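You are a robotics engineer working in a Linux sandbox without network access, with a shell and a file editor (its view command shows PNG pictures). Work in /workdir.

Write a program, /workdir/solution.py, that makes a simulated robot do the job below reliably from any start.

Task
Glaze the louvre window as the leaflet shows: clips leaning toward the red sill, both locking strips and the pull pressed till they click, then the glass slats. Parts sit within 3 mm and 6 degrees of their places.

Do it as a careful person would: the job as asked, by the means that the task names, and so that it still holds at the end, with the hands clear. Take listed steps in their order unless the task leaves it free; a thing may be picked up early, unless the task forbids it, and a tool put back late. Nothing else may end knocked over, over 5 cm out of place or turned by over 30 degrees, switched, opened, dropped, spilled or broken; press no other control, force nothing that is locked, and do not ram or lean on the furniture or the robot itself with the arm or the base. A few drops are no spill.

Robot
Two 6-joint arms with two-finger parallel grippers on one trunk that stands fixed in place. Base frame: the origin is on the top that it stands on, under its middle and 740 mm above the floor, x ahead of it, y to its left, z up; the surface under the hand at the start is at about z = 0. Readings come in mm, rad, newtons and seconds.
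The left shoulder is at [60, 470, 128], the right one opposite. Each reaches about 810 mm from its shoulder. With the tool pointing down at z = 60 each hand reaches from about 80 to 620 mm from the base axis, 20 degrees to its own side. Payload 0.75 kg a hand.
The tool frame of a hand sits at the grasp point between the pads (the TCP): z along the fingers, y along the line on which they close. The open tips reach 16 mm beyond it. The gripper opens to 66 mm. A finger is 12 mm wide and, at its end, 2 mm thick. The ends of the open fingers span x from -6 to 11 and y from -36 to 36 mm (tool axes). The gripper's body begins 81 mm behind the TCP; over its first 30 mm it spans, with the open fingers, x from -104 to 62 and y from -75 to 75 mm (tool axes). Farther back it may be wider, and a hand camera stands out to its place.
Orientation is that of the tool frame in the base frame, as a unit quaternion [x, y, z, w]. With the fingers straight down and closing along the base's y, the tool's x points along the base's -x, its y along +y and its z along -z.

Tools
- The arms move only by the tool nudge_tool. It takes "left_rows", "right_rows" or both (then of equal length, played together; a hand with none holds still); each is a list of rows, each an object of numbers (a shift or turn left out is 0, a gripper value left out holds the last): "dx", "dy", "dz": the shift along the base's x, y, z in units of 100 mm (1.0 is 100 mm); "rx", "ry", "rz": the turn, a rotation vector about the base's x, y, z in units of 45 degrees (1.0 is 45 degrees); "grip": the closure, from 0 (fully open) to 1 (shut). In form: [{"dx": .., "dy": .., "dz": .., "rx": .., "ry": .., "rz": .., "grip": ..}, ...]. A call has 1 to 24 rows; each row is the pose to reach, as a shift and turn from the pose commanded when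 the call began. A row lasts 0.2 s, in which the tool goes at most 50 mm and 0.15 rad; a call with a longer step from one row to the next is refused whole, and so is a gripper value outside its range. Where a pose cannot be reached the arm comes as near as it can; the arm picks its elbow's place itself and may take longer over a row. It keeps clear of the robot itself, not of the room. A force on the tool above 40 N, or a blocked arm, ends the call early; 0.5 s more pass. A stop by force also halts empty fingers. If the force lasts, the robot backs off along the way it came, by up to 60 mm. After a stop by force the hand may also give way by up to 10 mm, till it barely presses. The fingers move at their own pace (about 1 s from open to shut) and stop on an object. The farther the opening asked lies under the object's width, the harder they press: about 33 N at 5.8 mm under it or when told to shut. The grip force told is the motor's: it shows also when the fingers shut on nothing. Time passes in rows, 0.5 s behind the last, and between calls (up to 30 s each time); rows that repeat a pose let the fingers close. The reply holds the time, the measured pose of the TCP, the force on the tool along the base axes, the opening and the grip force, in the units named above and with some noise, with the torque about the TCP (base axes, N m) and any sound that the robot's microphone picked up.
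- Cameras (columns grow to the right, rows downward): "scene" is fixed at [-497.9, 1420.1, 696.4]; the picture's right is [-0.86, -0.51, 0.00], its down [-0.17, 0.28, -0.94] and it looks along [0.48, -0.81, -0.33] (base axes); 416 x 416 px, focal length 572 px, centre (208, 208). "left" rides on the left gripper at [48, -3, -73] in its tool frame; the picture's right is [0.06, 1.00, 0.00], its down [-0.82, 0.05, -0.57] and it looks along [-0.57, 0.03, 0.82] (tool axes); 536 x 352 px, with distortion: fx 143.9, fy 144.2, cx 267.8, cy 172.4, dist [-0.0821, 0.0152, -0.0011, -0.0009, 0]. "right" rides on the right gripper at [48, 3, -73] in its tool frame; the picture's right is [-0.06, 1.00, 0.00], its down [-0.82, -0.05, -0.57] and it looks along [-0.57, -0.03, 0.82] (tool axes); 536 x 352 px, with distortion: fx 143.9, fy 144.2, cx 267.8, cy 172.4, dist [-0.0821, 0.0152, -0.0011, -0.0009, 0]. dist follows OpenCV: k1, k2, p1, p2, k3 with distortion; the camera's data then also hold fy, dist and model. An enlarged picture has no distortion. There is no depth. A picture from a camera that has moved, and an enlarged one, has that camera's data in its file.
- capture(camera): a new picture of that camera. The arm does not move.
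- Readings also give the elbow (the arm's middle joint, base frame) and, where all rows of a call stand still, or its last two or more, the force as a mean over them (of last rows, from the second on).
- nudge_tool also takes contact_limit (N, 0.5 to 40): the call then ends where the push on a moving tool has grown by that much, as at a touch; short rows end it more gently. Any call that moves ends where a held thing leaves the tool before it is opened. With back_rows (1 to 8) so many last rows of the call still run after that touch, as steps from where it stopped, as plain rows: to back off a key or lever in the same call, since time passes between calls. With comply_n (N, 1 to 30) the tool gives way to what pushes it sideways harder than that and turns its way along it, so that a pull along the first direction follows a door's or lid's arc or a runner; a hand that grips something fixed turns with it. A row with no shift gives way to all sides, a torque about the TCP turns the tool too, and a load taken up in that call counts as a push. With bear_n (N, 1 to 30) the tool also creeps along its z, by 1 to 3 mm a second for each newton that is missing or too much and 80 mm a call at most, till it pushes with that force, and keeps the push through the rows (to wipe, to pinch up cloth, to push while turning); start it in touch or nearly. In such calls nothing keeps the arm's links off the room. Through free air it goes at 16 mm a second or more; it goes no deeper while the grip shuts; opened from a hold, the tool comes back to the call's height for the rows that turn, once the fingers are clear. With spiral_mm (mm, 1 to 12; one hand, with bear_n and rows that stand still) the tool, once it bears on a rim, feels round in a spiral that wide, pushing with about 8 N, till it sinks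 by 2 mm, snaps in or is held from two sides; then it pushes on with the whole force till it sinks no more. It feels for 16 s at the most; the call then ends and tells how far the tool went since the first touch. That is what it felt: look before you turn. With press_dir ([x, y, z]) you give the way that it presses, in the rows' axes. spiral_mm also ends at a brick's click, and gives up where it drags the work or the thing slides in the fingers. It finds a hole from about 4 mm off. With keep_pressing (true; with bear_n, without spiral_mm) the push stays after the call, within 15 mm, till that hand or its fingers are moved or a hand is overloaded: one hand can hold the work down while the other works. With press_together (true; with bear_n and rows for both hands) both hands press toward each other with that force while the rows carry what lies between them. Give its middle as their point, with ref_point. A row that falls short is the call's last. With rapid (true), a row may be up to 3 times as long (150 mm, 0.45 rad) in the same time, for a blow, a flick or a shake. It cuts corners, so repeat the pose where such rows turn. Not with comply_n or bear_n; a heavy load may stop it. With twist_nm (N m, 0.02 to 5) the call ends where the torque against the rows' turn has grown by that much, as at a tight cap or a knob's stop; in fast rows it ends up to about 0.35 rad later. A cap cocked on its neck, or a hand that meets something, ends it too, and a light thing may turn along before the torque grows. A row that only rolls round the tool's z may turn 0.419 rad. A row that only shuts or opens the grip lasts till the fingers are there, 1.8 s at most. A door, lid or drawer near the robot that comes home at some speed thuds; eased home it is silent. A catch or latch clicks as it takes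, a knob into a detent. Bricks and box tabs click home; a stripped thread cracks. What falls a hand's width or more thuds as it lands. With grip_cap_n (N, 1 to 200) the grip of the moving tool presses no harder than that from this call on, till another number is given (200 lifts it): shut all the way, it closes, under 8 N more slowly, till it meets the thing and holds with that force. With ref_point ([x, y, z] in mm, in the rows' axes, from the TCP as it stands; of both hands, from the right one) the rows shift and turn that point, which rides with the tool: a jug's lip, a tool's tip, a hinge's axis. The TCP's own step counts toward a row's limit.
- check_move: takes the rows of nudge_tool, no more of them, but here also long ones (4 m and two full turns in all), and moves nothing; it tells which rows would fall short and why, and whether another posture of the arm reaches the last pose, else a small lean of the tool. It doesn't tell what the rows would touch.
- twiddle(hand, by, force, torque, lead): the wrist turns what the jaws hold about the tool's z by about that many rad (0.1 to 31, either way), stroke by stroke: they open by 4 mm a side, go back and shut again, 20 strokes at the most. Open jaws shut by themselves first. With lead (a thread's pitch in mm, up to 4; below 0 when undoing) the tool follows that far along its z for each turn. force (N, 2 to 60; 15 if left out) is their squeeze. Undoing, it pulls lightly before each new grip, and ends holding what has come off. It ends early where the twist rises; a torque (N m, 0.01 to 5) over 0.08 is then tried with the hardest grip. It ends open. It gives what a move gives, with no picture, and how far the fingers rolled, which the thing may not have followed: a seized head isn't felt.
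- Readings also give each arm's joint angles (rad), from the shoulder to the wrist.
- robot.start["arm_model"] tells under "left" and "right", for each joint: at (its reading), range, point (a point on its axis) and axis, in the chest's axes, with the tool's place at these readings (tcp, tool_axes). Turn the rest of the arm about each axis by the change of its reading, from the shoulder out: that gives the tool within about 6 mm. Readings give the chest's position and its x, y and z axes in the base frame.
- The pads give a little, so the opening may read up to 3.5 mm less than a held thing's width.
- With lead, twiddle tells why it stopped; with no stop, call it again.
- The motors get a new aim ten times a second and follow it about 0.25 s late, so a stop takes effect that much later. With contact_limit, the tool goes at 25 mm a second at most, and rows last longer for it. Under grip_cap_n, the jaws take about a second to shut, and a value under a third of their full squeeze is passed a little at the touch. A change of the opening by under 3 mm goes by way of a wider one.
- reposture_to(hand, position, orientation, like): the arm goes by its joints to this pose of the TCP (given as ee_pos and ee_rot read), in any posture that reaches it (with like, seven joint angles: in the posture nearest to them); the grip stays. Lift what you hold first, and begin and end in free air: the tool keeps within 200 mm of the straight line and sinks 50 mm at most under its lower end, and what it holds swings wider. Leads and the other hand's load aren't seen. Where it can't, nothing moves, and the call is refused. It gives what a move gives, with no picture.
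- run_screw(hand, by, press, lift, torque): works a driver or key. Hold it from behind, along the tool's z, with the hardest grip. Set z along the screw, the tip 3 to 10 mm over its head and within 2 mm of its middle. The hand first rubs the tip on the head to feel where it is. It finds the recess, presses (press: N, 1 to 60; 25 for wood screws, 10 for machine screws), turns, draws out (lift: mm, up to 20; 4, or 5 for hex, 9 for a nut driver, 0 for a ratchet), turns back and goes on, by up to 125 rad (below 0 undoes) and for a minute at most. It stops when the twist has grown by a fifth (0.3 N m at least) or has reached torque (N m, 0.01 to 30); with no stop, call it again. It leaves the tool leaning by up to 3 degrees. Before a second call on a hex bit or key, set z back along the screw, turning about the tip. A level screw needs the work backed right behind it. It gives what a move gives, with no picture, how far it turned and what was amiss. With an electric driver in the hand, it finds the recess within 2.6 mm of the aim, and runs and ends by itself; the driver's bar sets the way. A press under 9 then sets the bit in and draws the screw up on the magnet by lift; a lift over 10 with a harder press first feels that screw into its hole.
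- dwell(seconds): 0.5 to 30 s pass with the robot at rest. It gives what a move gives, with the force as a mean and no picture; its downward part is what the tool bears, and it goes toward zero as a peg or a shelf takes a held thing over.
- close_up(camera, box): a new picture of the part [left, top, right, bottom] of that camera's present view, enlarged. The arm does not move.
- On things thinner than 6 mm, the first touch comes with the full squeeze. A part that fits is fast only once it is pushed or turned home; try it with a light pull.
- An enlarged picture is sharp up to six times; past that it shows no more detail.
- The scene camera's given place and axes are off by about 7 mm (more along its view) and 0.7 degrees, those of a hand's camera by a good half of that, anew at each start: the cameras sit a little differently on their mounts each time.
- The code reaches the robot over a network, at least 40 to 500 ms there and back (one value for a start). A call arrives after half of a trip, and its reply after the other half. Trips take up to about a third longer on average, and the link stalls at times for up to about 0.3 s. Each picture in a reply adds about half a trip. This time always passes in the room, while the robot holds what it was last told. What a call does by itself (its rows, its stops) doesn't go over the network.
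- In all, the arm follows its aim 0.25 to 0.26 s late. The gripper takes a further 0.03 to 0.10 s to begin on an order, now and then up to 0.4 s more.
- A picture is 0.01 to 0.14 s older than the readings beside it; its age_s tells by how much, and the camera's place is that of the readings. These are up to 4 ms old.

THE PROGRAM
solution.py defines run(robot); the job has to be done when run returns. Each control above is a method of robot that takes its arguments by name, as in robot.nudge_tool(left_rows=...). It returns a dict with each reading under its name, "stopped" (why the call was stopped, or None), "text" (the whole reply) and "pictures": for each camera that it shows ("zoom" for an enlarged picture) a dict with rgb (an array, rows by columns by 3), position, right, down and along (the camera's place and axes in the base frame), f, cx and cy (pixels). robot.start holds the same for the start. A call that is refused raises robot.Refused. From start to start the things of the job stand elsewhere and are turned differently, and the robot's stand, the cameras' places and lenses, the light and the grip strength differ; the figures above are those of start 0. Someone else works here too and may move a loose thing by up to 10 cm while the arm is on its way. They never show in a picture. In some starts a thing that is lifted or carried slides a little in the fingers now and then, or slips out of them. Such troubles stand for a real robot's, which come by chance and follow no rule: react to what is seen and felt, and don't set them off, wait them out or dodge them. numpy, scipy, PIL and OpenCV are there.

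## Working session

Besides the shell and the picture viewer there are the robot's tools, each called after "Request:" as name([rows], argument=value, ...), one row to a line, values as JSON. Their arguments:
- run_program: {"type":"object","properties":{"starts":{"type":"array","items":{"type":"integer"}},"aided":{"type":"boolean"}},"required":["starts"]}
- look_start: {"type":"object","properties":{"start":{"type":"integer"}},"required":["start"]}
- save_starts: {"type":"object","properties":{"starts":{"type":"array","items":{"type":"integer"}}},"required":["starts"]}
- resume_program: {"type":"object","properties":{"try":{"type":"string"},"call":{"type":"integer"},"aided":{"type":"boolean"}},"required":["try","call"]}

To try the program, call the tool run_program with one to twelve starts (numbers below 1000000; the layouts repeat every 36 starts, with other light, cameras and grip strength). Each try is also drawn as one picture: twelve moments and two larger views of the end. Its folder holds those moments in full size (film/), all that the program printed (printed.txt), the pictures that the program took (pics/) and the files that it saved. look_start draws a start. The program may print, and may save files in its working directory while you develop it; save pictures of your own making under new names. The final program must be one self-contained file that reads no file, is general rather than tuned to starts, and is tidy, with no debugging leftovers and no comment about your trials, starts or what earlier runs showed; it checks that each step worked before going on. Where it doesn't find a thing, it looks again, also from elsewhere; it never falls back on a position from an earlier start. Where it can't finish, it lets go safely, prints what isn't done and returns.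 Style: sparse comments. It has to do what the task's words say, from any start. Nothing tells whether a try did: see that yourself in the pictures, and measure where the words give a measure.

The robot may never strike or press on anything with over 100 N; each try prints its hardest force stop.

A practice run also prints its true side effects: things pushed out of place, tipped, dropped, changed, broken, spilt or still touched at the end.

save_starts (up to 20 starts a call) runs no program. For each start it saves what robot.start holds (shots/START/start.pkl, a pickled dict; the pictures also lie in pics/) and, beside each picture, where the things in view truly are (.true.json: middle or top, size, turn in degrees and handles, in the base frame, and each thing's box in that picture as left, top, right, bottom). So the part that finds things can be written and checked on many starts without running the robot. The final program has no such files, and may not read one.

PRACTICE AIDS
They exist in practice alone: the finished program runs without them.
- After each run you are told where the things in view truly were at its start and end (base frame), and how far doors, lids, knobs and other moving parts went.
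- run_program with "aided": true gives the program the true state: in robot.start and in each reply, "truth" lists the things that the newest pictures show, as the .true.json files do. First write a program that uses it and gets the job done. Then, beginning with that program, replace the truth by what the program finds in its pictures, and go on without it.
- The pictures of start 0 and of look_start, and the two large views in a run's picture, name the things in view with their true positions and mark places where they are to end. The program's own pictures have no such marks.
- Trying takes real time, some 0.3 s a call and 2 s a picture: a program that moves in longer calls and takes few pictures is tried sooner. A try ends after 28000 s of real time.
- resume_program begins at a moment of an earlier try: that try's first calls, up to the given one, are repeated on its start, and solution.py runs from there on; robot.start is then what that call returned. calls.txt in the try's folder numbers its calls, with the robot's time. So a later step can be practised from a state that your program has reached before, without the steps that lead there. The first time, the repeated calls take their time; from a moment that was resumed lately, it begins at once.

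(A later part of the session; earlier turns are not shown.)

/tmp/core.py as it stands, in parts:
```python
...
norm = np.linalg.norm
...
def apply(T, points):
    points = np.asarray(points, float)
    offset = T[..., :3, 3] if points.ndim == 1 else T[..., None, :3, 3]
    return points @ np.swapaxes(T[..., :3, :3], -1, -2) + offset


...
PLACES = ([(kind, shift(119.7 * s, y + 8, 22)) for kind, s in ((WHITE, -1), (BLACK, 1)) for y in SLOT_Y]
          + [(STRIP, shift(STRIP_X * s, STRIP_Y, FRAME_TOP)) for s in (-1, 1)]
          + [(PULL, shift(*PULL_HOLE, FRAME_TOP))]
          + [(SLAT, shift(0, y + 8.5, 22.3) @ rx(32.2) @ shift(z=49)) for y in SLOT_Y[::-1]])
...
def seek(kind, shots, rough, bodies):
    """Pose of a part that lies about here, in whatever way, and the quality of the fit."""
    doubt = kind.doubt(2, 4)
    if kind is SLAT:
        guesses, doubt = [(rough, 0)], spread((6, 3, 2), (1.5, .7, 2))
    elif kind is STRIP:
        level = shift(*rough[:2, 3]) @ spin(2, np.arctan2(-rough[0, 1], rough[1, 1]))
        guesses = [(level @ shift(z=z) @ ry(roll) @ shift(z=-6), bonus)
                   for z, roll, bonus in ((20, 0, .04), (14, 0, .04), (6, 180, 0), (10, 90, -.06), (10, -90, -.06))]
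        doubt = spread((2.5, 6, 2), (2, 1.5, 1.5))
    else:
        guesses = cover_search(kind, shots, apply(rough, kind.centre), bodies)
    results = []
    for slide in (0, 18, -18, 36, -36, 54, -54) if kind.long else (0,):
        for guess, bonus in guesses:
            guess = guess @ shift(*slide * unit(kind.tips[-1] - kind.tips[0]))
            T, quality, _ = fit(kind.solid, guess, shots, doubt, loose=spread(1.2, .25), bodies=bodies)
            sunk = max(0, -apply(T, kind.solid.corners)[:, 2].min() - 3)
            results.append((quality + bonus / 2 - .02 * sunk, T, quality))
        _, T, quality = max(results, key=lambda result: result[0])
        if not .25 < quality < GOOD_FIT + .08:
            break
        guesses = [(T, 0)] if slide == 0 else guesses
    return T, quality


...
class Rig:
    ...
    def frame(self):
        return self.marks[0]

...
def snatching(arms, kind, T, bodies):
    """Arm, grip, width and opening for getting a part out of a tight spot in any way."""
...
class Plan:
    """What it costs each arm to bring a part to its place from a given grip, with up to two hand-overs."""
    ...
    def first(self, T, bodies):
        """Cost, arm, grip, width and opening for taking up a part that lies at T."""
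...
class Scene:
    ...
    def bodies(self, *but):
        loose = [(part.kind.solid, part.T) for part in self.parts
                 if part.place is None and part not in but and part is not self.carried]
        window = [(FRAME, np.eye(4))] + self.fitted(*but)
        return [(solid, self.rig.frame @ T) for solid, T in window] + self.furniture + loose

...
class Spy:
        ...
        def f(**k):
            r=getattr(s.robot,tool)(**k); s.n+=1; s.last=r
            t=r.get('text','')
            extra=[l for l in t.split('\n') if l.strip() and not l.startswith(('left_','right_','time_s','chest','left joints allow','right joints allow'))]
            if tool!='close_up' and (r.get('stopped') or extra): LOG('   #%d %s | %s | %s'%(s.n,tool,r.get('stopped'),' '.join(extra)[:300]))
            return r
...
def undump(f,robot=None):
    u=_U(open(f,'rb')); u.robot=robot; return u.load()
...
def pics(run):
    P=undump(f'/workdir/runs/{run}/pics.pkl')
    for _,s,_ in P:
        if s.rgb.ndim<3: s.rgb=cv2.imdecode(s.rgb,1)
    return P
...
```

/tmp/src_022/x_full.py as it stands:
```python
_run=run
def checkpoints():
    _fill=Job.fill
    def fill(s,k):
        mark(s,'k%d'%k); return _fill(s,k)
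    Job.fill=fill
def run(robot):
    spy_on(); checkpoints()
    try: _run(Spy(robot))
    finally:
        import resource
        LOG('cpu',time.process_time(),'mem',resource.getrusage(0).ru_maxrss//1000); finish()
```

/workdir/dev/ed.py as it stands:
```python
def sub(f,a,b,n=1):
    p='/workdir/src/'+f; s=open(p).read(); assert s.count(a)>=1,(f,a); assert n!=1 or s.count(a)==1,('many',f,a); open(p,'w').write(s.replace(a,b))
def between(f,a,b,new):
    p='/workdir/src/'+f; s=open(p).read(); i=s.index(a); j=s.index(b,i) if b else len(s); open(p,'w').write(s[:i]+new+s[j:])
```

```bash
cd /workdir/dev; python3 - <<'E'
from ed import *
sub('dz_find.py',"""                   for z, roll, bonus in ((20, 0, .04), (14, 0, .04), (6, 180, 0), (10, 90, -.06), (10, -90, -.06))]""",
"""                   for z, roll, bonus in ((20, 0, .04), (14, 0, .04), (6, 180, 0), (10, 90, -.06), (10, -90, -.06),
                                          (11, 45, -.06), (11, -45, -.06))]""")
E
cat > r4.py <<'E'
from h import *
import core
core.LOG=print
for s,k in ((37,2),(51,6),(45,5),(48,5)):
    fs=sorted(glob.glob(f'/workdir/runs/022_start{s}/k*.pkl'),key=lambda f:int(f.split('/k')[-1][:-4])); k=len(fs)-1
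    job,_=undump(fs[-1])
    P=pics(f'022_start{s}'); kind,place=PLACES[k]
    for i in [i for i,p in enumerate(P) if p[0].startswith('seek')][-5::2]:
        T=P[i][2][0][1]
        part=min([p for p in job.parts if p.kind is kind and p.place is None],key=lambda p:norm(p.T[:3,3]-T[:3,3]))
        c=Plan(job.arms,kind,job.rig.frame@place,job.bodies()).first(T,job.bodies(part))[0]
        print(s,k,apply(T,kind.centre),c)
        if c==np.inf:
          try: snatching(job.arms,kind,T,job.bodies(part))
          except Trouble as e: print(e)
E
OMP_NUM_THREADS=1 python3 r4.py; cd ..; ./mk.sh x_full.py
```

```text
37 2 [  65.94 -333.91   13.52] inf
   snatch inf left [  8. -19.  33.] [-0.38 -0.12 -0.92] 15.0 27.0
no hand gets at the white clip
37 2 [  65.91 -333.62   15.73] inf
   snatch 3.8 right [  6. -16.  30.] [ 0.45 -0.72 -0.53] 20.0 27.0
37 2 [  66.04 -334.2    13.6 ] inf
   snatch 3.4 right [  5. -14.  27.] [ 0.62 -0.58 -0.52] 20.0 27.0
51 6 [ 512.93 -438.78   21.58] 8.110197987096637
51 6 [ 470.22 -448.16   17.57] 8.138940844239494
51 6 [ 484.8  -449.62   16.75] 8.138940844239494
45 5 [ 484.52 -437.56   11.41] 7.4003360558486095
45 5 [ 496.12 -427.01   10.69] 7.688539486369953
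45 5 [ 499.97 -442.16   11.88] 6.0917909746906505
48 5 [ 446.21 -448.93   13.56] 7.004019027340732
48 5 [ 455.88 -436.17   12.06] 8.378344754135693
48 5 [ 470.52 -441.61   13.22] 7.162450215657287
2127 solution.py
```

Request:
run_program(starts=[73,77,78,82,83,84,87,90,91,99])

```text
start 73: the program ran to its end; ended at 389 s after 202 calls; force stops 1, the hardest at 41 N; side effects: none; picture: runs/024_start73/film.png
truly, at the start (base frame, mm): louvre window frame middle [278.0, 143.0, 20.0], turned -89.0 degrees; slat clip middle [60.0, -332.0, 11.0], turned -72.0 degrees; slat clip middle [493.0, -221.0, 11.0], turned 92.0 degrees; slat clip middle [322.0, -196.0, 27.0], turned 108.0 degrees; slat clip middle [547.0, -296.0, 11.0], turned 96.0 degrees; slat clip middle [69.0, -206.0, 11.0], turned 69.0 degrees; slat clip middle [270.0, -409.0, 11.0], turned -73.0 degrees; glass slat middle [205.0, 465.0, 51.0], turned -90.0 degrees; glass slat middle [265.0, 465.0, 51.0], turned -90.0 degrees; glass slat middle [325.0, 465.0, 51.0], turned -90.0 degrees; locking strip middle [305.0, -58.0, 16.0], turned -90.0 degrees; locking strip middle [305.0, -112.0, 16.0], turned -90.0 degrees; brass pull middle [469.0, 16.0, 18.0], turned -87.0 degrees; leaflet middle [626.0, 172.0, 133.0], turned -90.0 degrees
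truly, at the end (base frame, mm): louvre window frame middle [278.0, 143.0, 20.0], turned -89.0 degrees; slat clip middle [60.0, -332.0, 11.0], turned -72.0 degrees; slat clip middle [211.0, 260.0, 52.0], turned -89.0 degrees; slat clip middle [286.0, 261.0, 52.0], turned -89.0 degrees; slat clip middle [547.0, -296.0, 11.0], turned 96.0 degrees; slat clip middle [69.0, -206.0, 11.0], turned 69.0 degrees; slat clip middle [270.0, -409.0, 11.0], turned -73.0 degrees; glass slat middle [205.0, 465.0, 51.0], turned -90.0 degrees; glass slat middle [265.0, 465.0, 51.0], turned -90.0 degrees; glass slat middle [325.0, 465.0, 51.0], turned -90.0 degrees; locking strip middle [305.0, -58.0, 16.0], turned -90.0 degrees; locking strip middle [305.0, -112.0, 16.0], turned -90.0 degrees; brass pull middle [469.0, 16.0, 18.0], turned -87.0 degrees
Stopped: no hand gets at the white clip. Not fitted: white clip, black clip, black clip, black clip, strip, strip, pull, slat, slat, slat

start 77: the program ran to its end; ended at 1133 s after 619 calls; force stops 0; side effects: none; picture: runs/024_start77/film.png
truly, at the start (base frame, mm): louvre window frame middle [370.0, 151.0, 20.0], turned 87.0 degrees; slat clip middle [494.0, -189.0, 13.0], turned -6.0 degrees; slat clip middle [466.0, -242.0, 13.0], turned -155.0 degrees; slat clip middle [141.0, -245.0, 11.0], turned -38.0 degrees; slat clip middle [128.0, -128.0, 11.0], turned 33.0 degrees; slat clip middle [205.0, -253.0, 14.0], turned -50.0 degrees; glass slat middle [205.0, 465.0, 51.0], turned -90.0 degrees; glass slat middle [265.0, 465.0, 51.0], turned -90.0 degrees; glass slat middle [325.0, 465.0, 51.0], turned -90.0 degrees; locking strip middle [305.0, -58.0, 16.0], turned -90.0 degrees; locking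 strip middle [400.0, -108.0, 16.0], turned -88.0 degrees; brass pull middle [340.0, -356.0, 18.0], turned 57.0 degrees; leaflet middle [641.0, 159.0, 133.0], turned -89.0 degrees
truly, at the end (base frame, mm): louvre window frame middle [375.0, 148.0, 20.0], turned 86.0 degrees; slat clip middle [356.0, 30.0, 52.0], turned 86.0 degrees; slat clip middle [281.0, 36.0, 52.0], turned 86.0 degrees; slat clip middle [431.0, 24.0, 52.0], turned 85.0 degrees; slat clip middle [299.0, 273.0, 52.0], turned 86.0 degrees; slat clip middle [449.0, 262.0, 52.0], turned 86.0 degrees; slat clip middle [374.0, 267.0, 52.0], turned 86.0 degrees; glass slat middle [447.0, 142.0, 63.0], turned 86.0 degrees; glass slat middle [372.0, 148.0, 63.0], turned -94.0 degrees; glass slat middle [298.0, 154.0, 63.0], turned -94.0 degrees; locking strip middle [359.0, 15.0, 42.0], turned -94.0 degrees; locking strip middle [379.0, 282.0, 43.0], turned -94.0 degrees; brass pull middle [498.0, 139.0, 49.0], turned 127.0 degrees
The window is glazed.

start 78: the program ran to its end; ended at 1676 s after 842 calls; force stops 2, the hardest at 40 N; side effects: none; picture: runs/024_start78/film.png
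truly, at the start (base frame, mm): louvre window frame middle [356.0, 185.0, 20.0], turned 180.0 degrees; slat clip middle [211.0, -202.0, 12.0], turned -128.0 degrees; slat clip middle [160.0, -21.0, 11.0], turned -147.0 degrees; slat clip middle [425.0, 8.0, 29.0], turned 175.0 degrees; slat clip middle [201.0, -351.0, 11.0], turned -70.0 degrees; slat clip middle [357.0, -112.0, 13.0], turned -132.0 degrees; slat clip middle [128.0, -150.0, 11.0], turned 24.0 degrees; glass slat middle [255.0, 465.0, 51.0], turned -90.0 degrees; glass slat middle [315.0, 465.0, 51.0], turned -90.0 degrees; glass slat middle [375.0, 465.0, 51.0], turned -90.0 degrees; locking strip middle [355.0, -58.0, 16.0], turned -90.0 degrees; locking strip middle [592.0, -220.0, 10.0], turned 109.0 degrees; brass pull middle [459.0, -311.0, 18.0], turned -76.0 degrees; leaflet middle [659.0, 136.0, 133.0], turned -86.0 degrees
truly, at the end (base frame, mm): louvre window frame middle [370.0, 167.0, 20.0], turned -179.0 degrees; slat clip middle [489.0, 158.0, 52.0], turned -179.0 degrees; slat clip middle [490.0, 83.0, 52.0], turned -179.0 degrees; slat clip middle [488.0, 233.0, 52.0], turned -179.0 degrees; slat clip middle [253.0, 79.0, 52.0], turned -178.0 degrees; slat clip middle [251.0, 230.0, 52.0], turned -179.0 degrees; slat clip middle [252.0, 155.0, 52.0], turned -179.0 degrees; glass slat middle [255.0, 465.0, 51.0], turned -90.0 degrees; glass slat middle [315.0, 465.0, 51.0], turned -90.0 degrees; glass slat middle [375.0, 468.0, 65.0], turned -90.0 degrees; locking strip middle [505.0, 162.0, 42.0], turned -179.0 degrees; locking strip middle [237.0, 159.0, 42.0], turned -179.0 degrees; brass pull middle [369.0, 289.0, 49.0], turned 73.0 degrees
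Stopped: the frame is not where it was. Not fitted: slat, slat, slat

start 82: the program ran to its end; ended at 1013 s after 535 calls; force stops 0; side effects: none; picture: runs/024_start82/film.png
truly, at the start (base frame, mm): louvre window frame middle [371.0, -25.0, 20.0], turned 179.0 degrees; slat clip middle [333.0, -384.0, 14.0], turned -80.0 degrees; slat clip middle [228.0, -513.0, 11.0], turned -50.0 degrees; slat clip middle [606.0, -353.0, 11.0], turned 116.0 degrees; slat clip middle [405.0, -508.0, 11.0], turned 127.0 degrees; slat clip middle [66.0, -120.0, 11.0], turned -102.0 degrees; slat clip middle [479.0, -387.0, 11.0], turned -52.0 degrees; glass slat middle [255.0, 315.0, 51.0], turned -90.0 degrees; glass slat middle [315.0, 315.0, 51.0], turned -90.0 degrees; glass slat middle [375.0, 315.0, 51.0], turned -90.0 degrees; locking strip middle [355.0, -208.0, 16.0], turned -90.0 degrees; locking strip middle [355.0, -262.0, 16.0], turned -90.0 degrees; brass pull middle [71.0, -228.0, 18.0], turned -102.0 degrees; leaflet middle [687.0, -97.0, 133.0], turned -88.0 degrees
truly, at the end (base frame, mm): louvre window frame middle [378.0, -15.0, 20.0], turned 176.0 degrees; slat clip middle [502.0, 41.0, 52.0], turned 175.0 degrees; slat clip middle [496.0, -34.0, 52.0], turned 175.0 degrees; slat clip middle [490.0, -109.0, 52.0], turned 175.0 degrees; slat clip middle [265.0, 59.0, 52.0], turned 175.0 degrees; slat clip middle [253.0, -90.0, 52.0], turned 176.0 degrees; slat clip middle [258.0, -16.0, 52.0], turned 176.0 degrees; glass slat middle [384.0, 57.0, 63.0], turned 176.0 degrees; glass slat middle [372.0, -92.0, 63.0], turned 176.0 degrees; glass slat middle [377.0, -17.0, 63.0], turned -4.0 degrees; locking strip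 middle [244.0, -10.0, 42.0], turned -5.0 degrees; locking strip middle [511.0, -31.0, 43.0], turned -4.0 degrees; brass pull middle [387.0, 108.0, 49.0], turned -6.0 degrees
The window is glazed.

start 83: the program ran to its end; ended at 1819 s after 862 calls; force stops 0; side effects: none; picture: runs/024_start83/film.png
truly, at the start (base frame, mm): louvre window frame middle [396.0, -88.0, 20.0], turned -89.0 degrees; slat clip middle [338.0, -573.0, 13.0], turned -39.0 degrees; slat clip middle [370.0, -455.0, 14.0], turned -90.0 degrees; slat clip middle [535.0, -298.0, 11.0], turned 169.0 degrees; slat clip middle [311.0, -402.0, 12.0], turned 122.0 degrees; slat clip middle [47.0, -244.0, 11.0], turned -114.0 degrees; slat clip middle [116.0, -601.0, 11.0], turned -90.0 degrees; glass slat middle [255.0, 215.0, 51.0], turned -90.0 degrees; glass slat middle [315.0, 215.0, 51.0], turned -90.0 degrees; glass slat middle [375.0, 215.0, 51.0], turned -90.0 degrees; locking strip middle [355.0, -308.0, 16.0], turned -90.0 degrees; locking strip middle [355.0, -362.0, 16.0], turned -90.0 degrees; brass pull middle [628.0, -380.0, 18.0], turned -161.0 degrees
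truly, at the end (base frame, mm): louvre window frame middle [412.0, -93.0, 20.0], turned -93.0 degrees; slat clip middle [429.0, 25.0, 52.0], turned -93.0 degrees; slat clip middle [504.0, 21.0, 52.0], turned -93.0 degrees; slat clip middle [354.0, 29.0, 52.0], turned -93.0 degrees; slat clip middle [416.0, -212.0, 52.0], turned -93.0 degrees; slat clip middle [341.0, -208.0, 52.0], turned -93.0 degrees; slat clip middle [491.0, -216.0, 52.0], turned -93.0 degrees; glass slat middle [254.0, 215.0, 51.0], turned -90.0 degrees; glass slat middle [286.0, 218.0, 62.0], turned -90.0 degrees; glass slat middle [375.0, 215.0, 51.0], turned -90.0 degrees; locking strip middle [425.0, 41.0, 43.0], turned 87.0 degrees; locking strip middle [411.0, -227.0, 42.0], turned -93.0 degrees; brass pull middle [289.0, -86.0, 49.0], turned -158.0 degrees
Stopped: the left arm does not reach. Not fitted: slat, slat, slat

start 84: the program ran to its end; ended at 1240 s after 627 calls; force stops 0; side effects: none; picture: runs/024_start84/film.png
truly, at the start (base frame, mm): louvre window frame middle [347.0, 85.0, 20.0], turned 0.0 degrees; slat clip middle [314.0, -387.0, 11.0], turned 173.0 degrees; slat clip middle [381.0, -433.0, 11.0], turned -31.0 degrees; slat clip middle [617.0, -123.0, 11.0], turned 126.0 degrees; slat clip middle [351.0, -294.0, 16.0], turned -48.0 degrees; slat clip middle [553.0, -272.0, 11.0], turned 120.0 degrees; glass slat middle [255.0, 415.0, 51.0], turned -90.0 degrees; glass slat middle [315.0, 415.0, 51.0], turned -90.0 degrees; glass slat middle [375.0, 415.0, 51.0], turned -90.0 degrees; locking strip middle [261.0, -97.0, 16.0], turned -92.0 degrees; locking strip middle [361.0, -206.0, 14.0], turned 81.0 degrees; leaflet middle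 [673.0, 204.0, 133.0], turned -84.0 degrees
truly, at the end (base frame, mm): louvre window frame middle [347.0, 84.0, 20.0], turned 0.0 degrees; slat clip middle [229.0, 19.0, 52.0], turned 1.0 degrees; slat clip middle [228.0, 168.0, 52.0], turned 0.0 degrees; slat clip middle [228.0, 93.0, 52.0], turned 0.0 degrees; slat clip middle [467.0, 20.0, 52.0], turned 0.0 degrees; slat clip middle [466.0, 170.0, 52.0], turned 0.0 degrees; slat clip middle [466.0, 95.0, 52.0], turned 1.0 degrees; glass slat middle [348.0, 12.0, 63.0], turned -180.0 degrees; glass slat middle [347.0, 162.0, 63.0], turned 0.0 degrees; glass slat middle [348.0, 87.0, 63.0], turned 0.0 degrees; locking strip middle [213.0, 89.0, 42.0], turned -179.0 degrees; locking strip middle [481.0, 91.0, 42.0], turned 0.0 degrees; brass pull middle [348.0, -39.0, 49.0], turned 108.0 degrees
The window is glazed.

start 87: the program ran to its end; ended at 1328 s after 574 calls; force stops 0; side effects: none; picture: runs/024_start87/film.png
truly, at the start (base frame, mm): louvre window frame middle [289.0, 124.0, 20.0], turned -90.0 degrees; slat clip middle [562.0, -62.0, 11.0], turned 119.0 degrees; slat clip middle [86.0, -179.0, 11.0], turned -55.0 degrees; slat clip middle [486.0, -352.0, 11.0], turned -91.0 degrees; slat clip middle [44.0, -324.0, 11.0], turned -35.0 degrees; slat clip middle [464.0, -400.0, 11.0], turned -114.0 degrees; slat clip middle [212.0, -379.0, 11.0], turned -114.0 degrees; glass slat middle [255.0, 415.0, 51.0], turned -90.0 degrees; glass slat middle [315.0, 415.0, 51.0], turned -90.0 degrees; glass slat middle [375.0, 415.0, 51.0], turned -90.0 degrees; locking strip middle [311.0, -54.0, 10.0], turned 95.0 degrees; locking strip middle [355.0, -162.0, 16.0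], turned -90.0 degrees; brass pull middle [536.0, -268.0, 18.0], turned -115.0 degrees; leaflet middle [640.0, 202.0, 133.0], turned -86.0 degrees
truly, at the end (base frame, mm): louvre window frame middle [289.0, 124.0, 20.0], turned -90.0 degrees; slat clip middle [374.0, 243.0, 52.0], turned -90.0 degrees; slat clip middle [224.0, 242.0, 52.0], turned -90.0 degrees; slat clip middle [299.0, 243.0, 52.0], turned -90.0 degrees; slat clip middle [375.0, 6.0, 52.0], turned -90.0 degrees; slat clip middle [225.0, 5.0, 52.0], turned -90.0 degrees; slat clip middle [300.0, 5.0, 52.0], turned -90.0 degrees; glass slat middle [217.0, 123.0, 63.0], turned -90.0 degrees; glass slat middle [292.0, 124.0, 63.0], turned -90.0 degrees; glass slat middle [367.0, 125.0, 63.0], turned -90.0 degrees; locking strip middle [296.0, -10.0, 43.0], turned -90.0 degrees; locking strip middle [295.0, 258.0, 42.0], turned 90.0 degrees; brass pull middle [166.0, 124.0, 49.0], turned -140.0 degrees
The window is glazed.

start 90: the program ran to its end; ended at 1771 s after 892 calls; force stops 10, the hardest at 52 N; side effects: none; picture: runs/024_start90/film.png
truly, at the start (base frame, mm): louvre window frame middle [264.0, 139.0, 20.0], turned 5.0 degrees; slat clip middle [64.0, -162.0, 11.0], turned -120.0 degrees; slat clip middle [567.0, -190.0, 11.0], turned 103.0 degrees; slat clip middle [166.0, -353.0, 11.0], turned -95.0 degrees; slat clip middle [418.0, -302.0, 11.0], turned -23.0 degrees; slat clip middle [140.0, -283.0, 12.0], turned 129.0 degrees; slat clip middle [347.0, -314.0, 13.0], turned 75.0 degrees; glass slat middle [205.0, 465.0, 51.0], turned -90.0 degrees; glass slat middle [265.0, 465.0, 51.0], turned -90.0 degrees; glass slat middle [325.0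, 465.0, 51.0], turned -90.0 degrees; locking strip middle [305.0, -58.0, 16.0], turned -90.0 degrees; locking strip middle [305.0, -112.0, 16.0], turned -90.0 degrees; brass pull middle [508.0, -109.0, 18.0], turned 71.0 degrees; leaflet middle [624.0, 221.0, 133.0], turned -96.0 degrees
truly, at the end (base frame, mm): louvre window frame middle [270.0, 114.0, 20.0], turned 7.0 degrees; slat clip middle [142.0, 185.0, 52.0], turned 7.0 degrees; slat clip middle [160.0, 36.0, 52.0], turned 7.0 degrees; slat clip middle [396.0, 63.0, 52.0], turned 7.0 degrees; slat clip middle [386.0, 138.0, 52.0], turned 7.0 degrees; slat clip middle [378.0, 212.0, 52.0], turned 7.0 degrees; glass slat middle [279.0, 42.0, 63.0], turned -173.0 degrees; glass slat middle [269.0, 117.0, 63.0], turned 7.0 degrees; glass slat middle [260.0, 191.0, 63.0], turned 7.0 degrees; locking strip middle [136.0, 104.0, 42.0], turned -173.0 degrees; locking strip middle [402.0, 135.0, 42.0], turned 7.0 degrees; brass pull middle [284.0, -8.0, 49.0], turned -117.0 degrees
The window is glazed.

start 91: the program ran to its end; ended at 1579 s after 759 calls; force stops 8, the hardest at 43 N; side effects: none; picture: runs/024_start91/film.png
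truly, at the start (base frame, mm): louvre window frame middle [320.0, 172.0, 20.0], turned -88.0 degrees; slat clip middle [444.0, -226.0, 11.0], turned 9.0 degrees; slat clip middle [136.0, 29.0, 11.0], turned 94.0 degrees; slat clip middle [519.0, -266.0, 11.0], turned 8.0 degrees; slat clip middle [189.0, -42.0, 11.0], turned 158.0 degrees; slat clip middle [559.0, -143.0, 11.0], turned -158.0 degrees; slat clip middle [329.0, -397.0, 11.0], turned -73.0 degrees; glass slat middle [255.0, 465.0, 51.0], turned -90.0 degrees; glass slat middle [315.0, 465.0, 51.0], turned -90.0 degrees; glass slat middle [375.0, 465.0, 51.0], turned -90.0 degrees; locking strip middle [145.0, -312.0, 10.0], turned 72.0 degrees; locking strip middle [355.0, -112.0, 16.0], turned -90.0 degrees; brass pull middle [222.0, -213.0, 13.0], turned 134.0 degrees; leaflet middle [613.0, 141.0, 133.0], turned -95.0 degrees
truly, at the end (base frame, mm): louvre window frame middle [323.0, 160.0, 20.0], turned -84.0 degrees; slat clip middle [321.0, 279.0, 52.0], turned -84.0 degrees; slat clip middle [246.0, 271.0, 52.0], turned -84.0 degrees; slat clip middle [395.0, 286.0, 52.0], turned -84.0 degrees; slat clip middle [270.0, 36.0, 52.0], turned -84.0 degrees; slat clip middle [419.0, 51.0, 52.0], turned -84.0 degrees; slat clip middle [345.0, 43.0, 52.0], turned -84.0 degrees; glass slat middle [255.0, 465.0, 51.0], turned -90.0 degrees; glass slat middle [315.0, 465.0, 51.0], turned -90.0 degrees; glass slat middle [375.0, 471.0, 51.0], turned -90.0 degrees; locking strip middle [442.0, 653.0, 10.0], turned 42.0 degrees; locking strip middle [355.0, -112.0, 16.0], turned -90.0 degrees; brass pull middle [222.0, -213.0, 13.0], turned 134.0 degrees
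Stopped: the frame is not where it was. Not fitted: strip, strip, pull, slat, slat, slat

start 99: the program ran to its end; ended at 1463 s after 636 calls; force stops 1, the hardest at 40 N; side effects: none; picture: runs/024_start99/film.png
truly, at the start (base frame, mm): louvre window frame middle [353.0, 87.0, 20.0], turned -92.0 degrees; slat clip middle [425.0, -422.0, 11.0], turned 33.0 degrees; slat clip middle [541.0, -232.0, 11.0], turned -158.0 degrees; slat clip middle [496.0, -360.0, 11.0], turned -26.0 degrees; slat clip middle [225.0, -409.0, 11.0], turned -27.0 degrees; slat clip middle [38.0, -249.0, 11.0], turned -47.0 degrees; slat clip middle [279.0, -265.0, 14.0], turned -25.0 degrees; glass slat middle [255.0, 415.0, 51.0], turned -90.0 degrees; glass slat middle [315.0, 415.0, 51.0], turned -90.0 degrees; glass slat middle [375.0, 415.0, 51.0], turned -90.0 degrees; locking strip middle [355.0, -108.0, 16.0], turned -90.0 degrees; locking strip middle [355.0, -162.0, 16.0], turned -90.0 degrees; brass pull middle [395.0, -298.0, 21.0], turned -142.0 degrees; leaflet middle [665.0, 21.0, 133.0], turned -99.0 degrees
truly, at the end (base frame, mm): louvre window frame middle [362.0, 73.0, 20.0], turned -94.0 degrees; slat clip middle [307.0, 197.0, 52.0], turned -95.0 degrees; slat clip middle [456.0, 185.0, 52.0], turned -94.0 degrees; slat clip middle [382.0, 191.0, 52.0], turned -94.0 degrees; slat clip middle [363.0, -47.0, 52.0], turned -94.0 degrees; slat clip middle [289.0, -41.0, 52.0], turned -94.0 degrees; slat clip middle [438.0, -52.0, 52.0], turned -94.0 degrees; glass slat middle [290.0, 79.0, 63.0], turned 86.0 degrees; glass slat middle [365.0, 72.0, 63.0], turned 86.0 degrees; glass slat middle [440.0, 67.0, 63.0],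 turned -94.0 degrees; locking strip middle [358.0, -61.0, 42.0], turned 86.0 degrees; locking strip middle [379.0, 206.0, 42.0], turned 85.0 degrees; brass pull middle [240.0, 82.0, 49.0], turned 145.0 degrees
The window is glazed.
```

```bash
cd /workdir; for s in 73 77 78 82 83 84 87 90 91 99; do echo "=== $s"; grep -E '^(!!|cpu|> fill)' runs/024_start$s/log.txt | sed -E 's/^> fill.* ([0-9]+)$/[\1]/; s/^!!  (the )?//' | cut -c1-70 | uniq -c | awk '{n=$1; $1=""; printf "%s%s;", $0, (n>1?" x"n:"")}'; echo; done
```

```text
=== 73
 [0]; [1]; fingers met something at the white clip; [2]; no hand gets at the white clip x6; right arm stopped: stopped in row 8 (right hand): the force on the too; no hand gets at the white clip x5; cpu 63.832243121 mem 297;
=== 77
 [0]; [1]; [2]; [3]; [4]; [5]; black clip had to be moved into the open; [6]; [7]; strip does not go in; [8]; pull had to be moved into the open; [9]; [10]; [11]; cpu 91.21579568 mem 269;
=== 78
 [0]; [1]; [2]; [3]; [4]; [5]; [6]; [7]; strip was not held so that it could go in; left arm stopped: stopped in row 9 (left hand): the force on the tool; frame is not where it was; left arm stopped: stopped in row 9 (left hand): the force on the tool; strip does not go in; strip is not made out in the hand; [8]; pull had to be moved into the open; [9]; frame is not where it was x9; frame is not in sight; frame is not where it was x2; cpu 138.595116405 mem 270;
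=== 82
 [0]; [1]; [2]; [3]; black clip does not go in; [4]; [5]; [6]; [7]; [8]; [9]; [10]; [11]; cpu 75.310173975 mem 239;
=== 83
 [0]; [1]; [2]; [3]; [4]; [5]; fingers met something at the black clip x3; black clip had to be moved into the open; fingers did not close on the black clip; [6]; strip does not go in x2; frame is not where it was; [7]; [8]; [9]; left arm does not reach x7; no free path for the right arm; left arm does not reach x2; no free path for the right arm; left arm does not reach x3; cpu 126.260739331 mem 282;
=== 84
 [0]; [1]; no free path for the right arm x2; [2]; no free path for the right arm; [3]; black clip is not made out in the hand; fingers did not close on the black clip; black clip is not made out in the hand; [4]; [5]; black clip had to be moved into the open; [6]; [7]; strip had to be moved into the open; strip is not where it was; [8]; [9]; [10]; [11]; fingers met something at the slat; cpu 106.279960178 mem 269;
=== 87
 [0]; [1]; [2]; [3]; [4]; [5]; [6]; [7]; strip had to be moved into the open; strip is not where it was x2; [8]; frame is not where it was; [9]; [10]; [11]; cpu 87.83474498 mem 274;
=== 90
 [0]; [1]; white clip is not made out in the hand; [2]; frame is not where it was; [3]; [4]; black clip is not made out in the hand; [5]; [6]; left arm stopped: stopped in row 7 (left hand): the force on the tool; left arm stopped: stopped in row 8 (left hand): the force on the tool; left arm stopped: stopped in row 7 (left hand): the force on the tool; left arm stopped: stopped in row 8 (left hand): the force on the tool x2; left arm stopped: stopped in row 7 (left hand): the force on the tool x5; strip does not go in; [7]; [8]; [9]; [10]; [11]; cpu 115.469679039 mem 239;
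=== 91
 [0]; [1]; [2]; white clip is not made out in the hand; [3]; black clip is not made out in the hand; [4]; [5]; black clip is not made out in the hand; [6]; strip does not go in x2; left arm stopped: stopped in row 10 (left hand): the force on the tool; left arm stopped: stopped in row 5 (left hand): the force on the tool; left arm stopped: stopped in row 4 (left hand): the force on the tool; left arm stopped: stopped in row 6 (left hand): the force on the tool x2; frame is not where it was; left arm stopped: stopped in row 7 (left hand): the force on the tool x2; left arm stopped: stopped in row 8 (left hand): the force on the tool; frame is not where it was; cpu 101.550601649 mem 272;
=== 99
 [0]; [1]; [2]; no free path for the right arm; [3]; [4]; [5]; [6]; left arm stopped: stopped in row 11 (left hand): the force on the tool; frame is not where it was; [7]; [8]; pull had to be moved into the open; [9]; [10]; [11]; cpu 90.525411009 mem 272;
```

```bash
cd /workdir; awk '/> fill.* 6$/,/> fill.* 7$/' runs/024_start90/log.txt | cut -c1-180 | head -120
```

```text
> fill #320 t668 cpu63 6
> pick #320 t668 cpu63
> locate #320 t668 cpu64 ('strip', [300.0, -57.0, 15.0])
   seek strip 0.88 [299.5 -58.7  14.8] tilt 0 low 4.5 pic 78
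   plan 2.1 left [ 0. 28.  8.] [-0.   -0.17 -0.98] 21 34
   #332 l approach w34.2 z59.9 miss [-0.7  0.7 -0.7] [ 0.1  0.1 -0.1] F [-5. 18. -2.]
   fit approach strip q 0.84 d [-0.95  1.82  6.18] [-0.3  -1.38  0.16] pic 80
   #334 l grasp w34.2 z45.9 miss [-0.2  0.2  0. ] [ 0.2 -0.   0.1] F [-6. 17. -2.]
   #335 l settle w34.2 z33.9 miss [-0.3  2.3 -3.2] [-0.5  0.2  0.2] F [-3.  8.  1.]
   #336 l settle w34.2 z39.9 miss [ 1.4 -1.8  2.9] [ 0.4 -0.1 -0.5] F [-0.  2. -5.]
   #337 l settle w34.2 z37.4 miss [0.3 0.  0.3] [-0.1 -0.1 -0.3] F [  6. -21.  -2.]
   #338 l grasp w34.2 z20.8 miss [-1.   0.5 -1.6] [-0.2  0.2  0.1] F [-1.  3.  3.]
   width 20.2 of 21.0
   #340 l back_off w20.2 z70.7 miss [ 0.8 -0.4  0.9] [ 0.2 -0.2  0. ] F [ 0. -2. -7.]
   bring left [2.47]
> insert #340 t718 cpu66 left 6
   sight left True 0.82 [ 3.32  0.37 -0.87 -0.13 -0.21  0.1 ]
   #343 l insert w20.2 z64.8 miss [-0.6  0.4  0.4] [-0.1  0.1  0.3] F [-1. -0.  3.]
   sight right True 0.69 [ 1.26  0.82 -0.49  0.1  -0.09  0.18]
   sight left True 0.65 [-0.27 -0.82 -0.08 -0.26  0.11  0.06]
   fit check_grip strip q 0.84 d [-0.08  0.01  1.  ] [0.74 0.7  0.11] pic 82
   tips [[-0.8, 1.1, 16.9], [-0.4, 1.1, 21.4]]
   #347 l enter_peg w20.2 z58.4 miss [ 0.8  0.3 -0.6] [0.1 0.3 0.1] F [ 1. -1.  4.]
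   #348 l settle w20.2 z55.1 miss [ 0.8  0.2 -0.4] [0.1 0.2 0.1] F [ 1. -0.  4.]
   #349 l settle w20.2 z55.0 miss [ 0.8  0.3 -0.5] [ 0.   0.1 -0. ] F [ 3. -7. -2.]
   #350 l settle w20.2 z55.8 miss [ 0.  -0.   0.3] [ 0.  -0.1 -0. ] F [ 2. -4. -3.]
   #351 l enter_peg w20.2 z47.5 miss [-0.5  0.8 -0.5] [-0.  -0.1 -0.2] F [ 2. -1.  4.]
   heights [2.66 2.41]
   sight right True 0.67 [ 0.05 -0.36 -0.02 -0.05 -0.05  0.06]
   sight left True 0.66 [ 0.11  0.35 -0.08  0.    0.02  0.01]
   fit check_grip strip q 0.87 d [-0.32 -0.92 -0.37] [ 0.24  0.16 -0.19] pic 84
   tips [[-0.9, 0.1, 2.0], [-0.5, 0.1, 2.1]]
   #354 l push w20.2 z46.4 miss [ 0.1 -0.7  4.1] [-0.  -0.2 -0.1] F [-0.  1. 15.]
   heights [1.57 0.88]
   #355 l push w20.2 z46.2 miss [ 0.3 -1.4  9.1] [-0.1 -0.5 -0. ] F [-1.  9. 30.]
   heights [2.59 0.  ]
   #356 nudge_tool | stopped in row 7 (left hand): the force on the tool passed its limit at 40 N (the readings are from after the stop); the commanded pose is now the measured one
   #357 reposture_to | None | stops so far: 1, the hardest at 40 N
   #358 reposture_to | None | stops so far: 1, the hardest at 40 N
!!  the left arm stopped: stopped in row 7 (left hand): the force on the tool passed its limit at 40 N (the readings are from after the stop); the commanded pose is now the measure
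> recover #358 t747 cpu67
   #359 dwell | None | stops so far: 1, the hardest at 40 N
   #360 nudge_tool | None | stops so far: 1, the hardest at 40 N
   #360 l back_off w19.8 z130.5 miss [ 0.3 -1.6  4.2] [ 0.1 -0.3 -0.4] F [ 0.  2. -4.]
   #361 nudge_tool | None | stops so far: 1, the hardest at 40 N
   examine 0.92 [ 0.2   0.24 -0.08  0.36 -1.29  0.21] pic 86
   bring left [2.91]
> insert #363 t754 cpu68 left 6
   #364 nudge_tool | None | stops so far: 1, the hardest at 40 N
   #365 nudge_tool | None | stops so far: 1, the hardest at 40 N
   #366 nudge_tool | None | stops so far: 1, the hardest at 40 N
   sight left True 0.84 [ 0.17  2.2   1.57 -0.04  0.14 -0.26]
   #368 nudge_tool | None | stops so far: 1, the hardest at 40 N
   #368 l insert w19.8 z62.5 miss [ 1.  -0.1 -1.2] [-0.2  0.  -0.1] F [ 1. -1.  4.]
   #369 nudge_tool | None | stops so far: 1, the hardest at 40 N
   sight right True 0.66 [-0.25  2.65  0.58  0.16  0.05  0.02]
   sight left True 0.69 [-0.34 -0.25  0.12 -0.12  0.17  0.01]
   fit check_grip strip q 0.85 d [ 0.3  -0.51  0.42] [0.48 0.1  0.01] pic 88
   tips [[1.1, 0.4, 15.4], [1.0, 0.4, 17.9]]
   #372 nudge_tool | None | stops so far: 1, the hardest at 40 N
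   #372 l enter_peg w19.8 z58.3 miss [-0.1  0.1 -0.7] [-0.1 -0.1  0. ] F [ 2. -2.  2.]
   #373 nudge_tool | None | stops so far: 1, the hardest at 40 N
   #373 l settle w19.8 z54.6 miss [ 0.2 -0.1 -0.9] [-0.1  0.  -0. ] F [-1. -2.  3.]
   #374 nudge_tool | None | stops so far: 1, the hardest at 40 N
   #374 l settle w19.8 z54.9 miss [ 0.   0.2 -0.6] [0.  0.  0.2] F [-0. -0. -6.]
   #375 nudge_tool | None | stops so far: 1, the hardest at 40 N
   #375 l enter_peg w19.8 z48.2 miss [-0.3 -0.7  0.2] [-0.2  0.2 -0.3] F [ 1. -0.  4.]
   heights [2.75 3.49]
   sight right True 0.64 [-0.12  0.24  0.33  0.05  0.01 -0.09]
   sight left True 0.71 [0.21 0.24 0.02 0.03 0.01 0.08]
   fit check_grip strip q 0.80 d [-0.21 -0.38 -0.26] [ 0.01  0.3  -0.16] pic 90
   tips [[-0.1, -0.9, 2.9], [-0.7, -0.9, 2.9]]
   #378 nudge_tool | None | stops so far: 1, the hardest at 40 N
   #378 l push w19.8 z46.5 miss [-0.  -0.   4.2] [ 0. -0. -0.] F [-1.  6. 17.]
   heights [1.27 1.23]
   #379 nudge_tool | None | stops so far: 1, the hardest at 40 N
   #379 l push w19.8 z46.5 miss [ 0.1 -2.   9.2] [ 0.1 -0.5  0.1] F [-4. 11. 28.]
   heights [2.68 0.39]
   #380 nudge_tool | stopped in row 8 (left hand): the force on the tool passed its limit at 40 N (the readings are from after the stop); the commanded pose is now the measured one
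   #381 reposture_to | None | stops so far: 2, the hardest at 40 N
   #382 reposture_to | None | stops so far: 2, the hardest at 40 N
!!  the left arm stopped: stopped in row 8 (left hand): the force on the tool passed its limit at 40 N (the readings are from after the stop); the commanded pose is now the measure
> recover #382 t786 cpu69
   #383 dwell | None | stops so far: 2, the hardest at 40 N
   #384 nudge_tool | None | stops so far: 2, the hardest at 40 N
   #384 l back_off w19.8 z126.2 miss [ 0.9 -0.5  0.5] [-0.3 -0.4 -0.2] F [-2. -0. -7.]
   #385 nudge_tool | None | stops so far: 2, the hardest at 40 N
   examine 0.84 [ 0.45  0.3   0.38  0.36 -1.85  0.18] pic 92
   bring left [3.52]
> insert #387 t793 cpu71 left 6
   #388 nudge_tool | None | stops so far: 2, the hardest at 40 N
   #389 nudge_tool | None | stops so far: 2, the hardest at 40 N
   #390 nudge_tool | None | stops so far: 2, the hardest at 40 N
   sight left True 0.59 [-0.71  0.76  0.67 -0.28 -0.01  0.26]
   #392 nudge_tool | None | stops so far: 2, the hardest at 40 N
   #392 l insert w19.8 z63.4 miss [ 0.8 -1.5 -0.3] [-0.3  0.  -0.2] F [ 1. -1.  4.]
   #393 nudge_tool | None | stops so far: 2, the hardest at 40 N
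   sight right False 0.52 [ 1.48 -0.16 -1.06 -0.09  0.16 -0.08]
   sight left False 0.57 [-1.16  0.98  1.36 -0.13  0.26 -0.  ]
   sight right True 0.74 [ 3.26  2.79 -2.73 -0.61  0.21 -0.16]
   sight left True 0.69 [-0.7  -0.37 -0.62 -0.01  0.01 -0.07]
   fit check_grip strip q 0.78 d [0.17 0.64 0.61] [0.49 0.87 0.04] pic 97
   tips [[-2.3, 4.8, 16.6], [-0.1, 4.8, 18.5]]
   #396 nudge_tool | None | stops so far: 2, the hardest at 40 N
   #396 l enter_peg w19.8 z60.3 miss [ 0.9 -2.2  1.4] [-0.2 -0.2 -0.1] F [ 1.  5. -0.]
   #397 nudge_tool | None | stops so far: 2, the hardest at 40 N
   #397 l settle w19.8 z55.2 miss [ 0.6 -0.2 -0.1] [-0.2  0.1  0.1] F [-0. -1.  4.]
   #398 nudge_tool | None | stops so far: 2, the hardest at 40 N
   #398 l enter_peg w19.8 z47.9 miss [0.1 0.3 0.1] [-0.1  0.2  0.2] F [-0. -0.  4.]
   heights [2.5 3.4]
   sight right True 0.67 [-0.17 -0.02  0.15 -0.02 -0.03  0.05]
   sight left True 0.69 [0.35 0.05 0.37 0.11 0.08 0.08]
   fit check_grip strip q 0.85 d [ 0.04 -1.02 -0.51] [ 0.17  0.01 -0.03] pic 99
   tips [[-0.4, -0.6, 2.7], [0.0, -0.6, 3.3]]
   #401 nudge_tool | None | stops so far: 2, the hardest at 40 N
   #401 l push w19.8 z46.7 miss [-0.1 -0.1  4.4] [ 0. -0.  0.] F [-1.  4. 17.]
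   heights [1.19 1.6 ]
   #402 nudge_tool | None | stops so far: 2, the hardest at 40 N
   #402 l push w19.8 z46.8 miss [ 0.4 -1.6  9.5] [-0.1 -0.5 -0.1] F [ 0.  7. 25.]
   heights [2.52 0.98]
```

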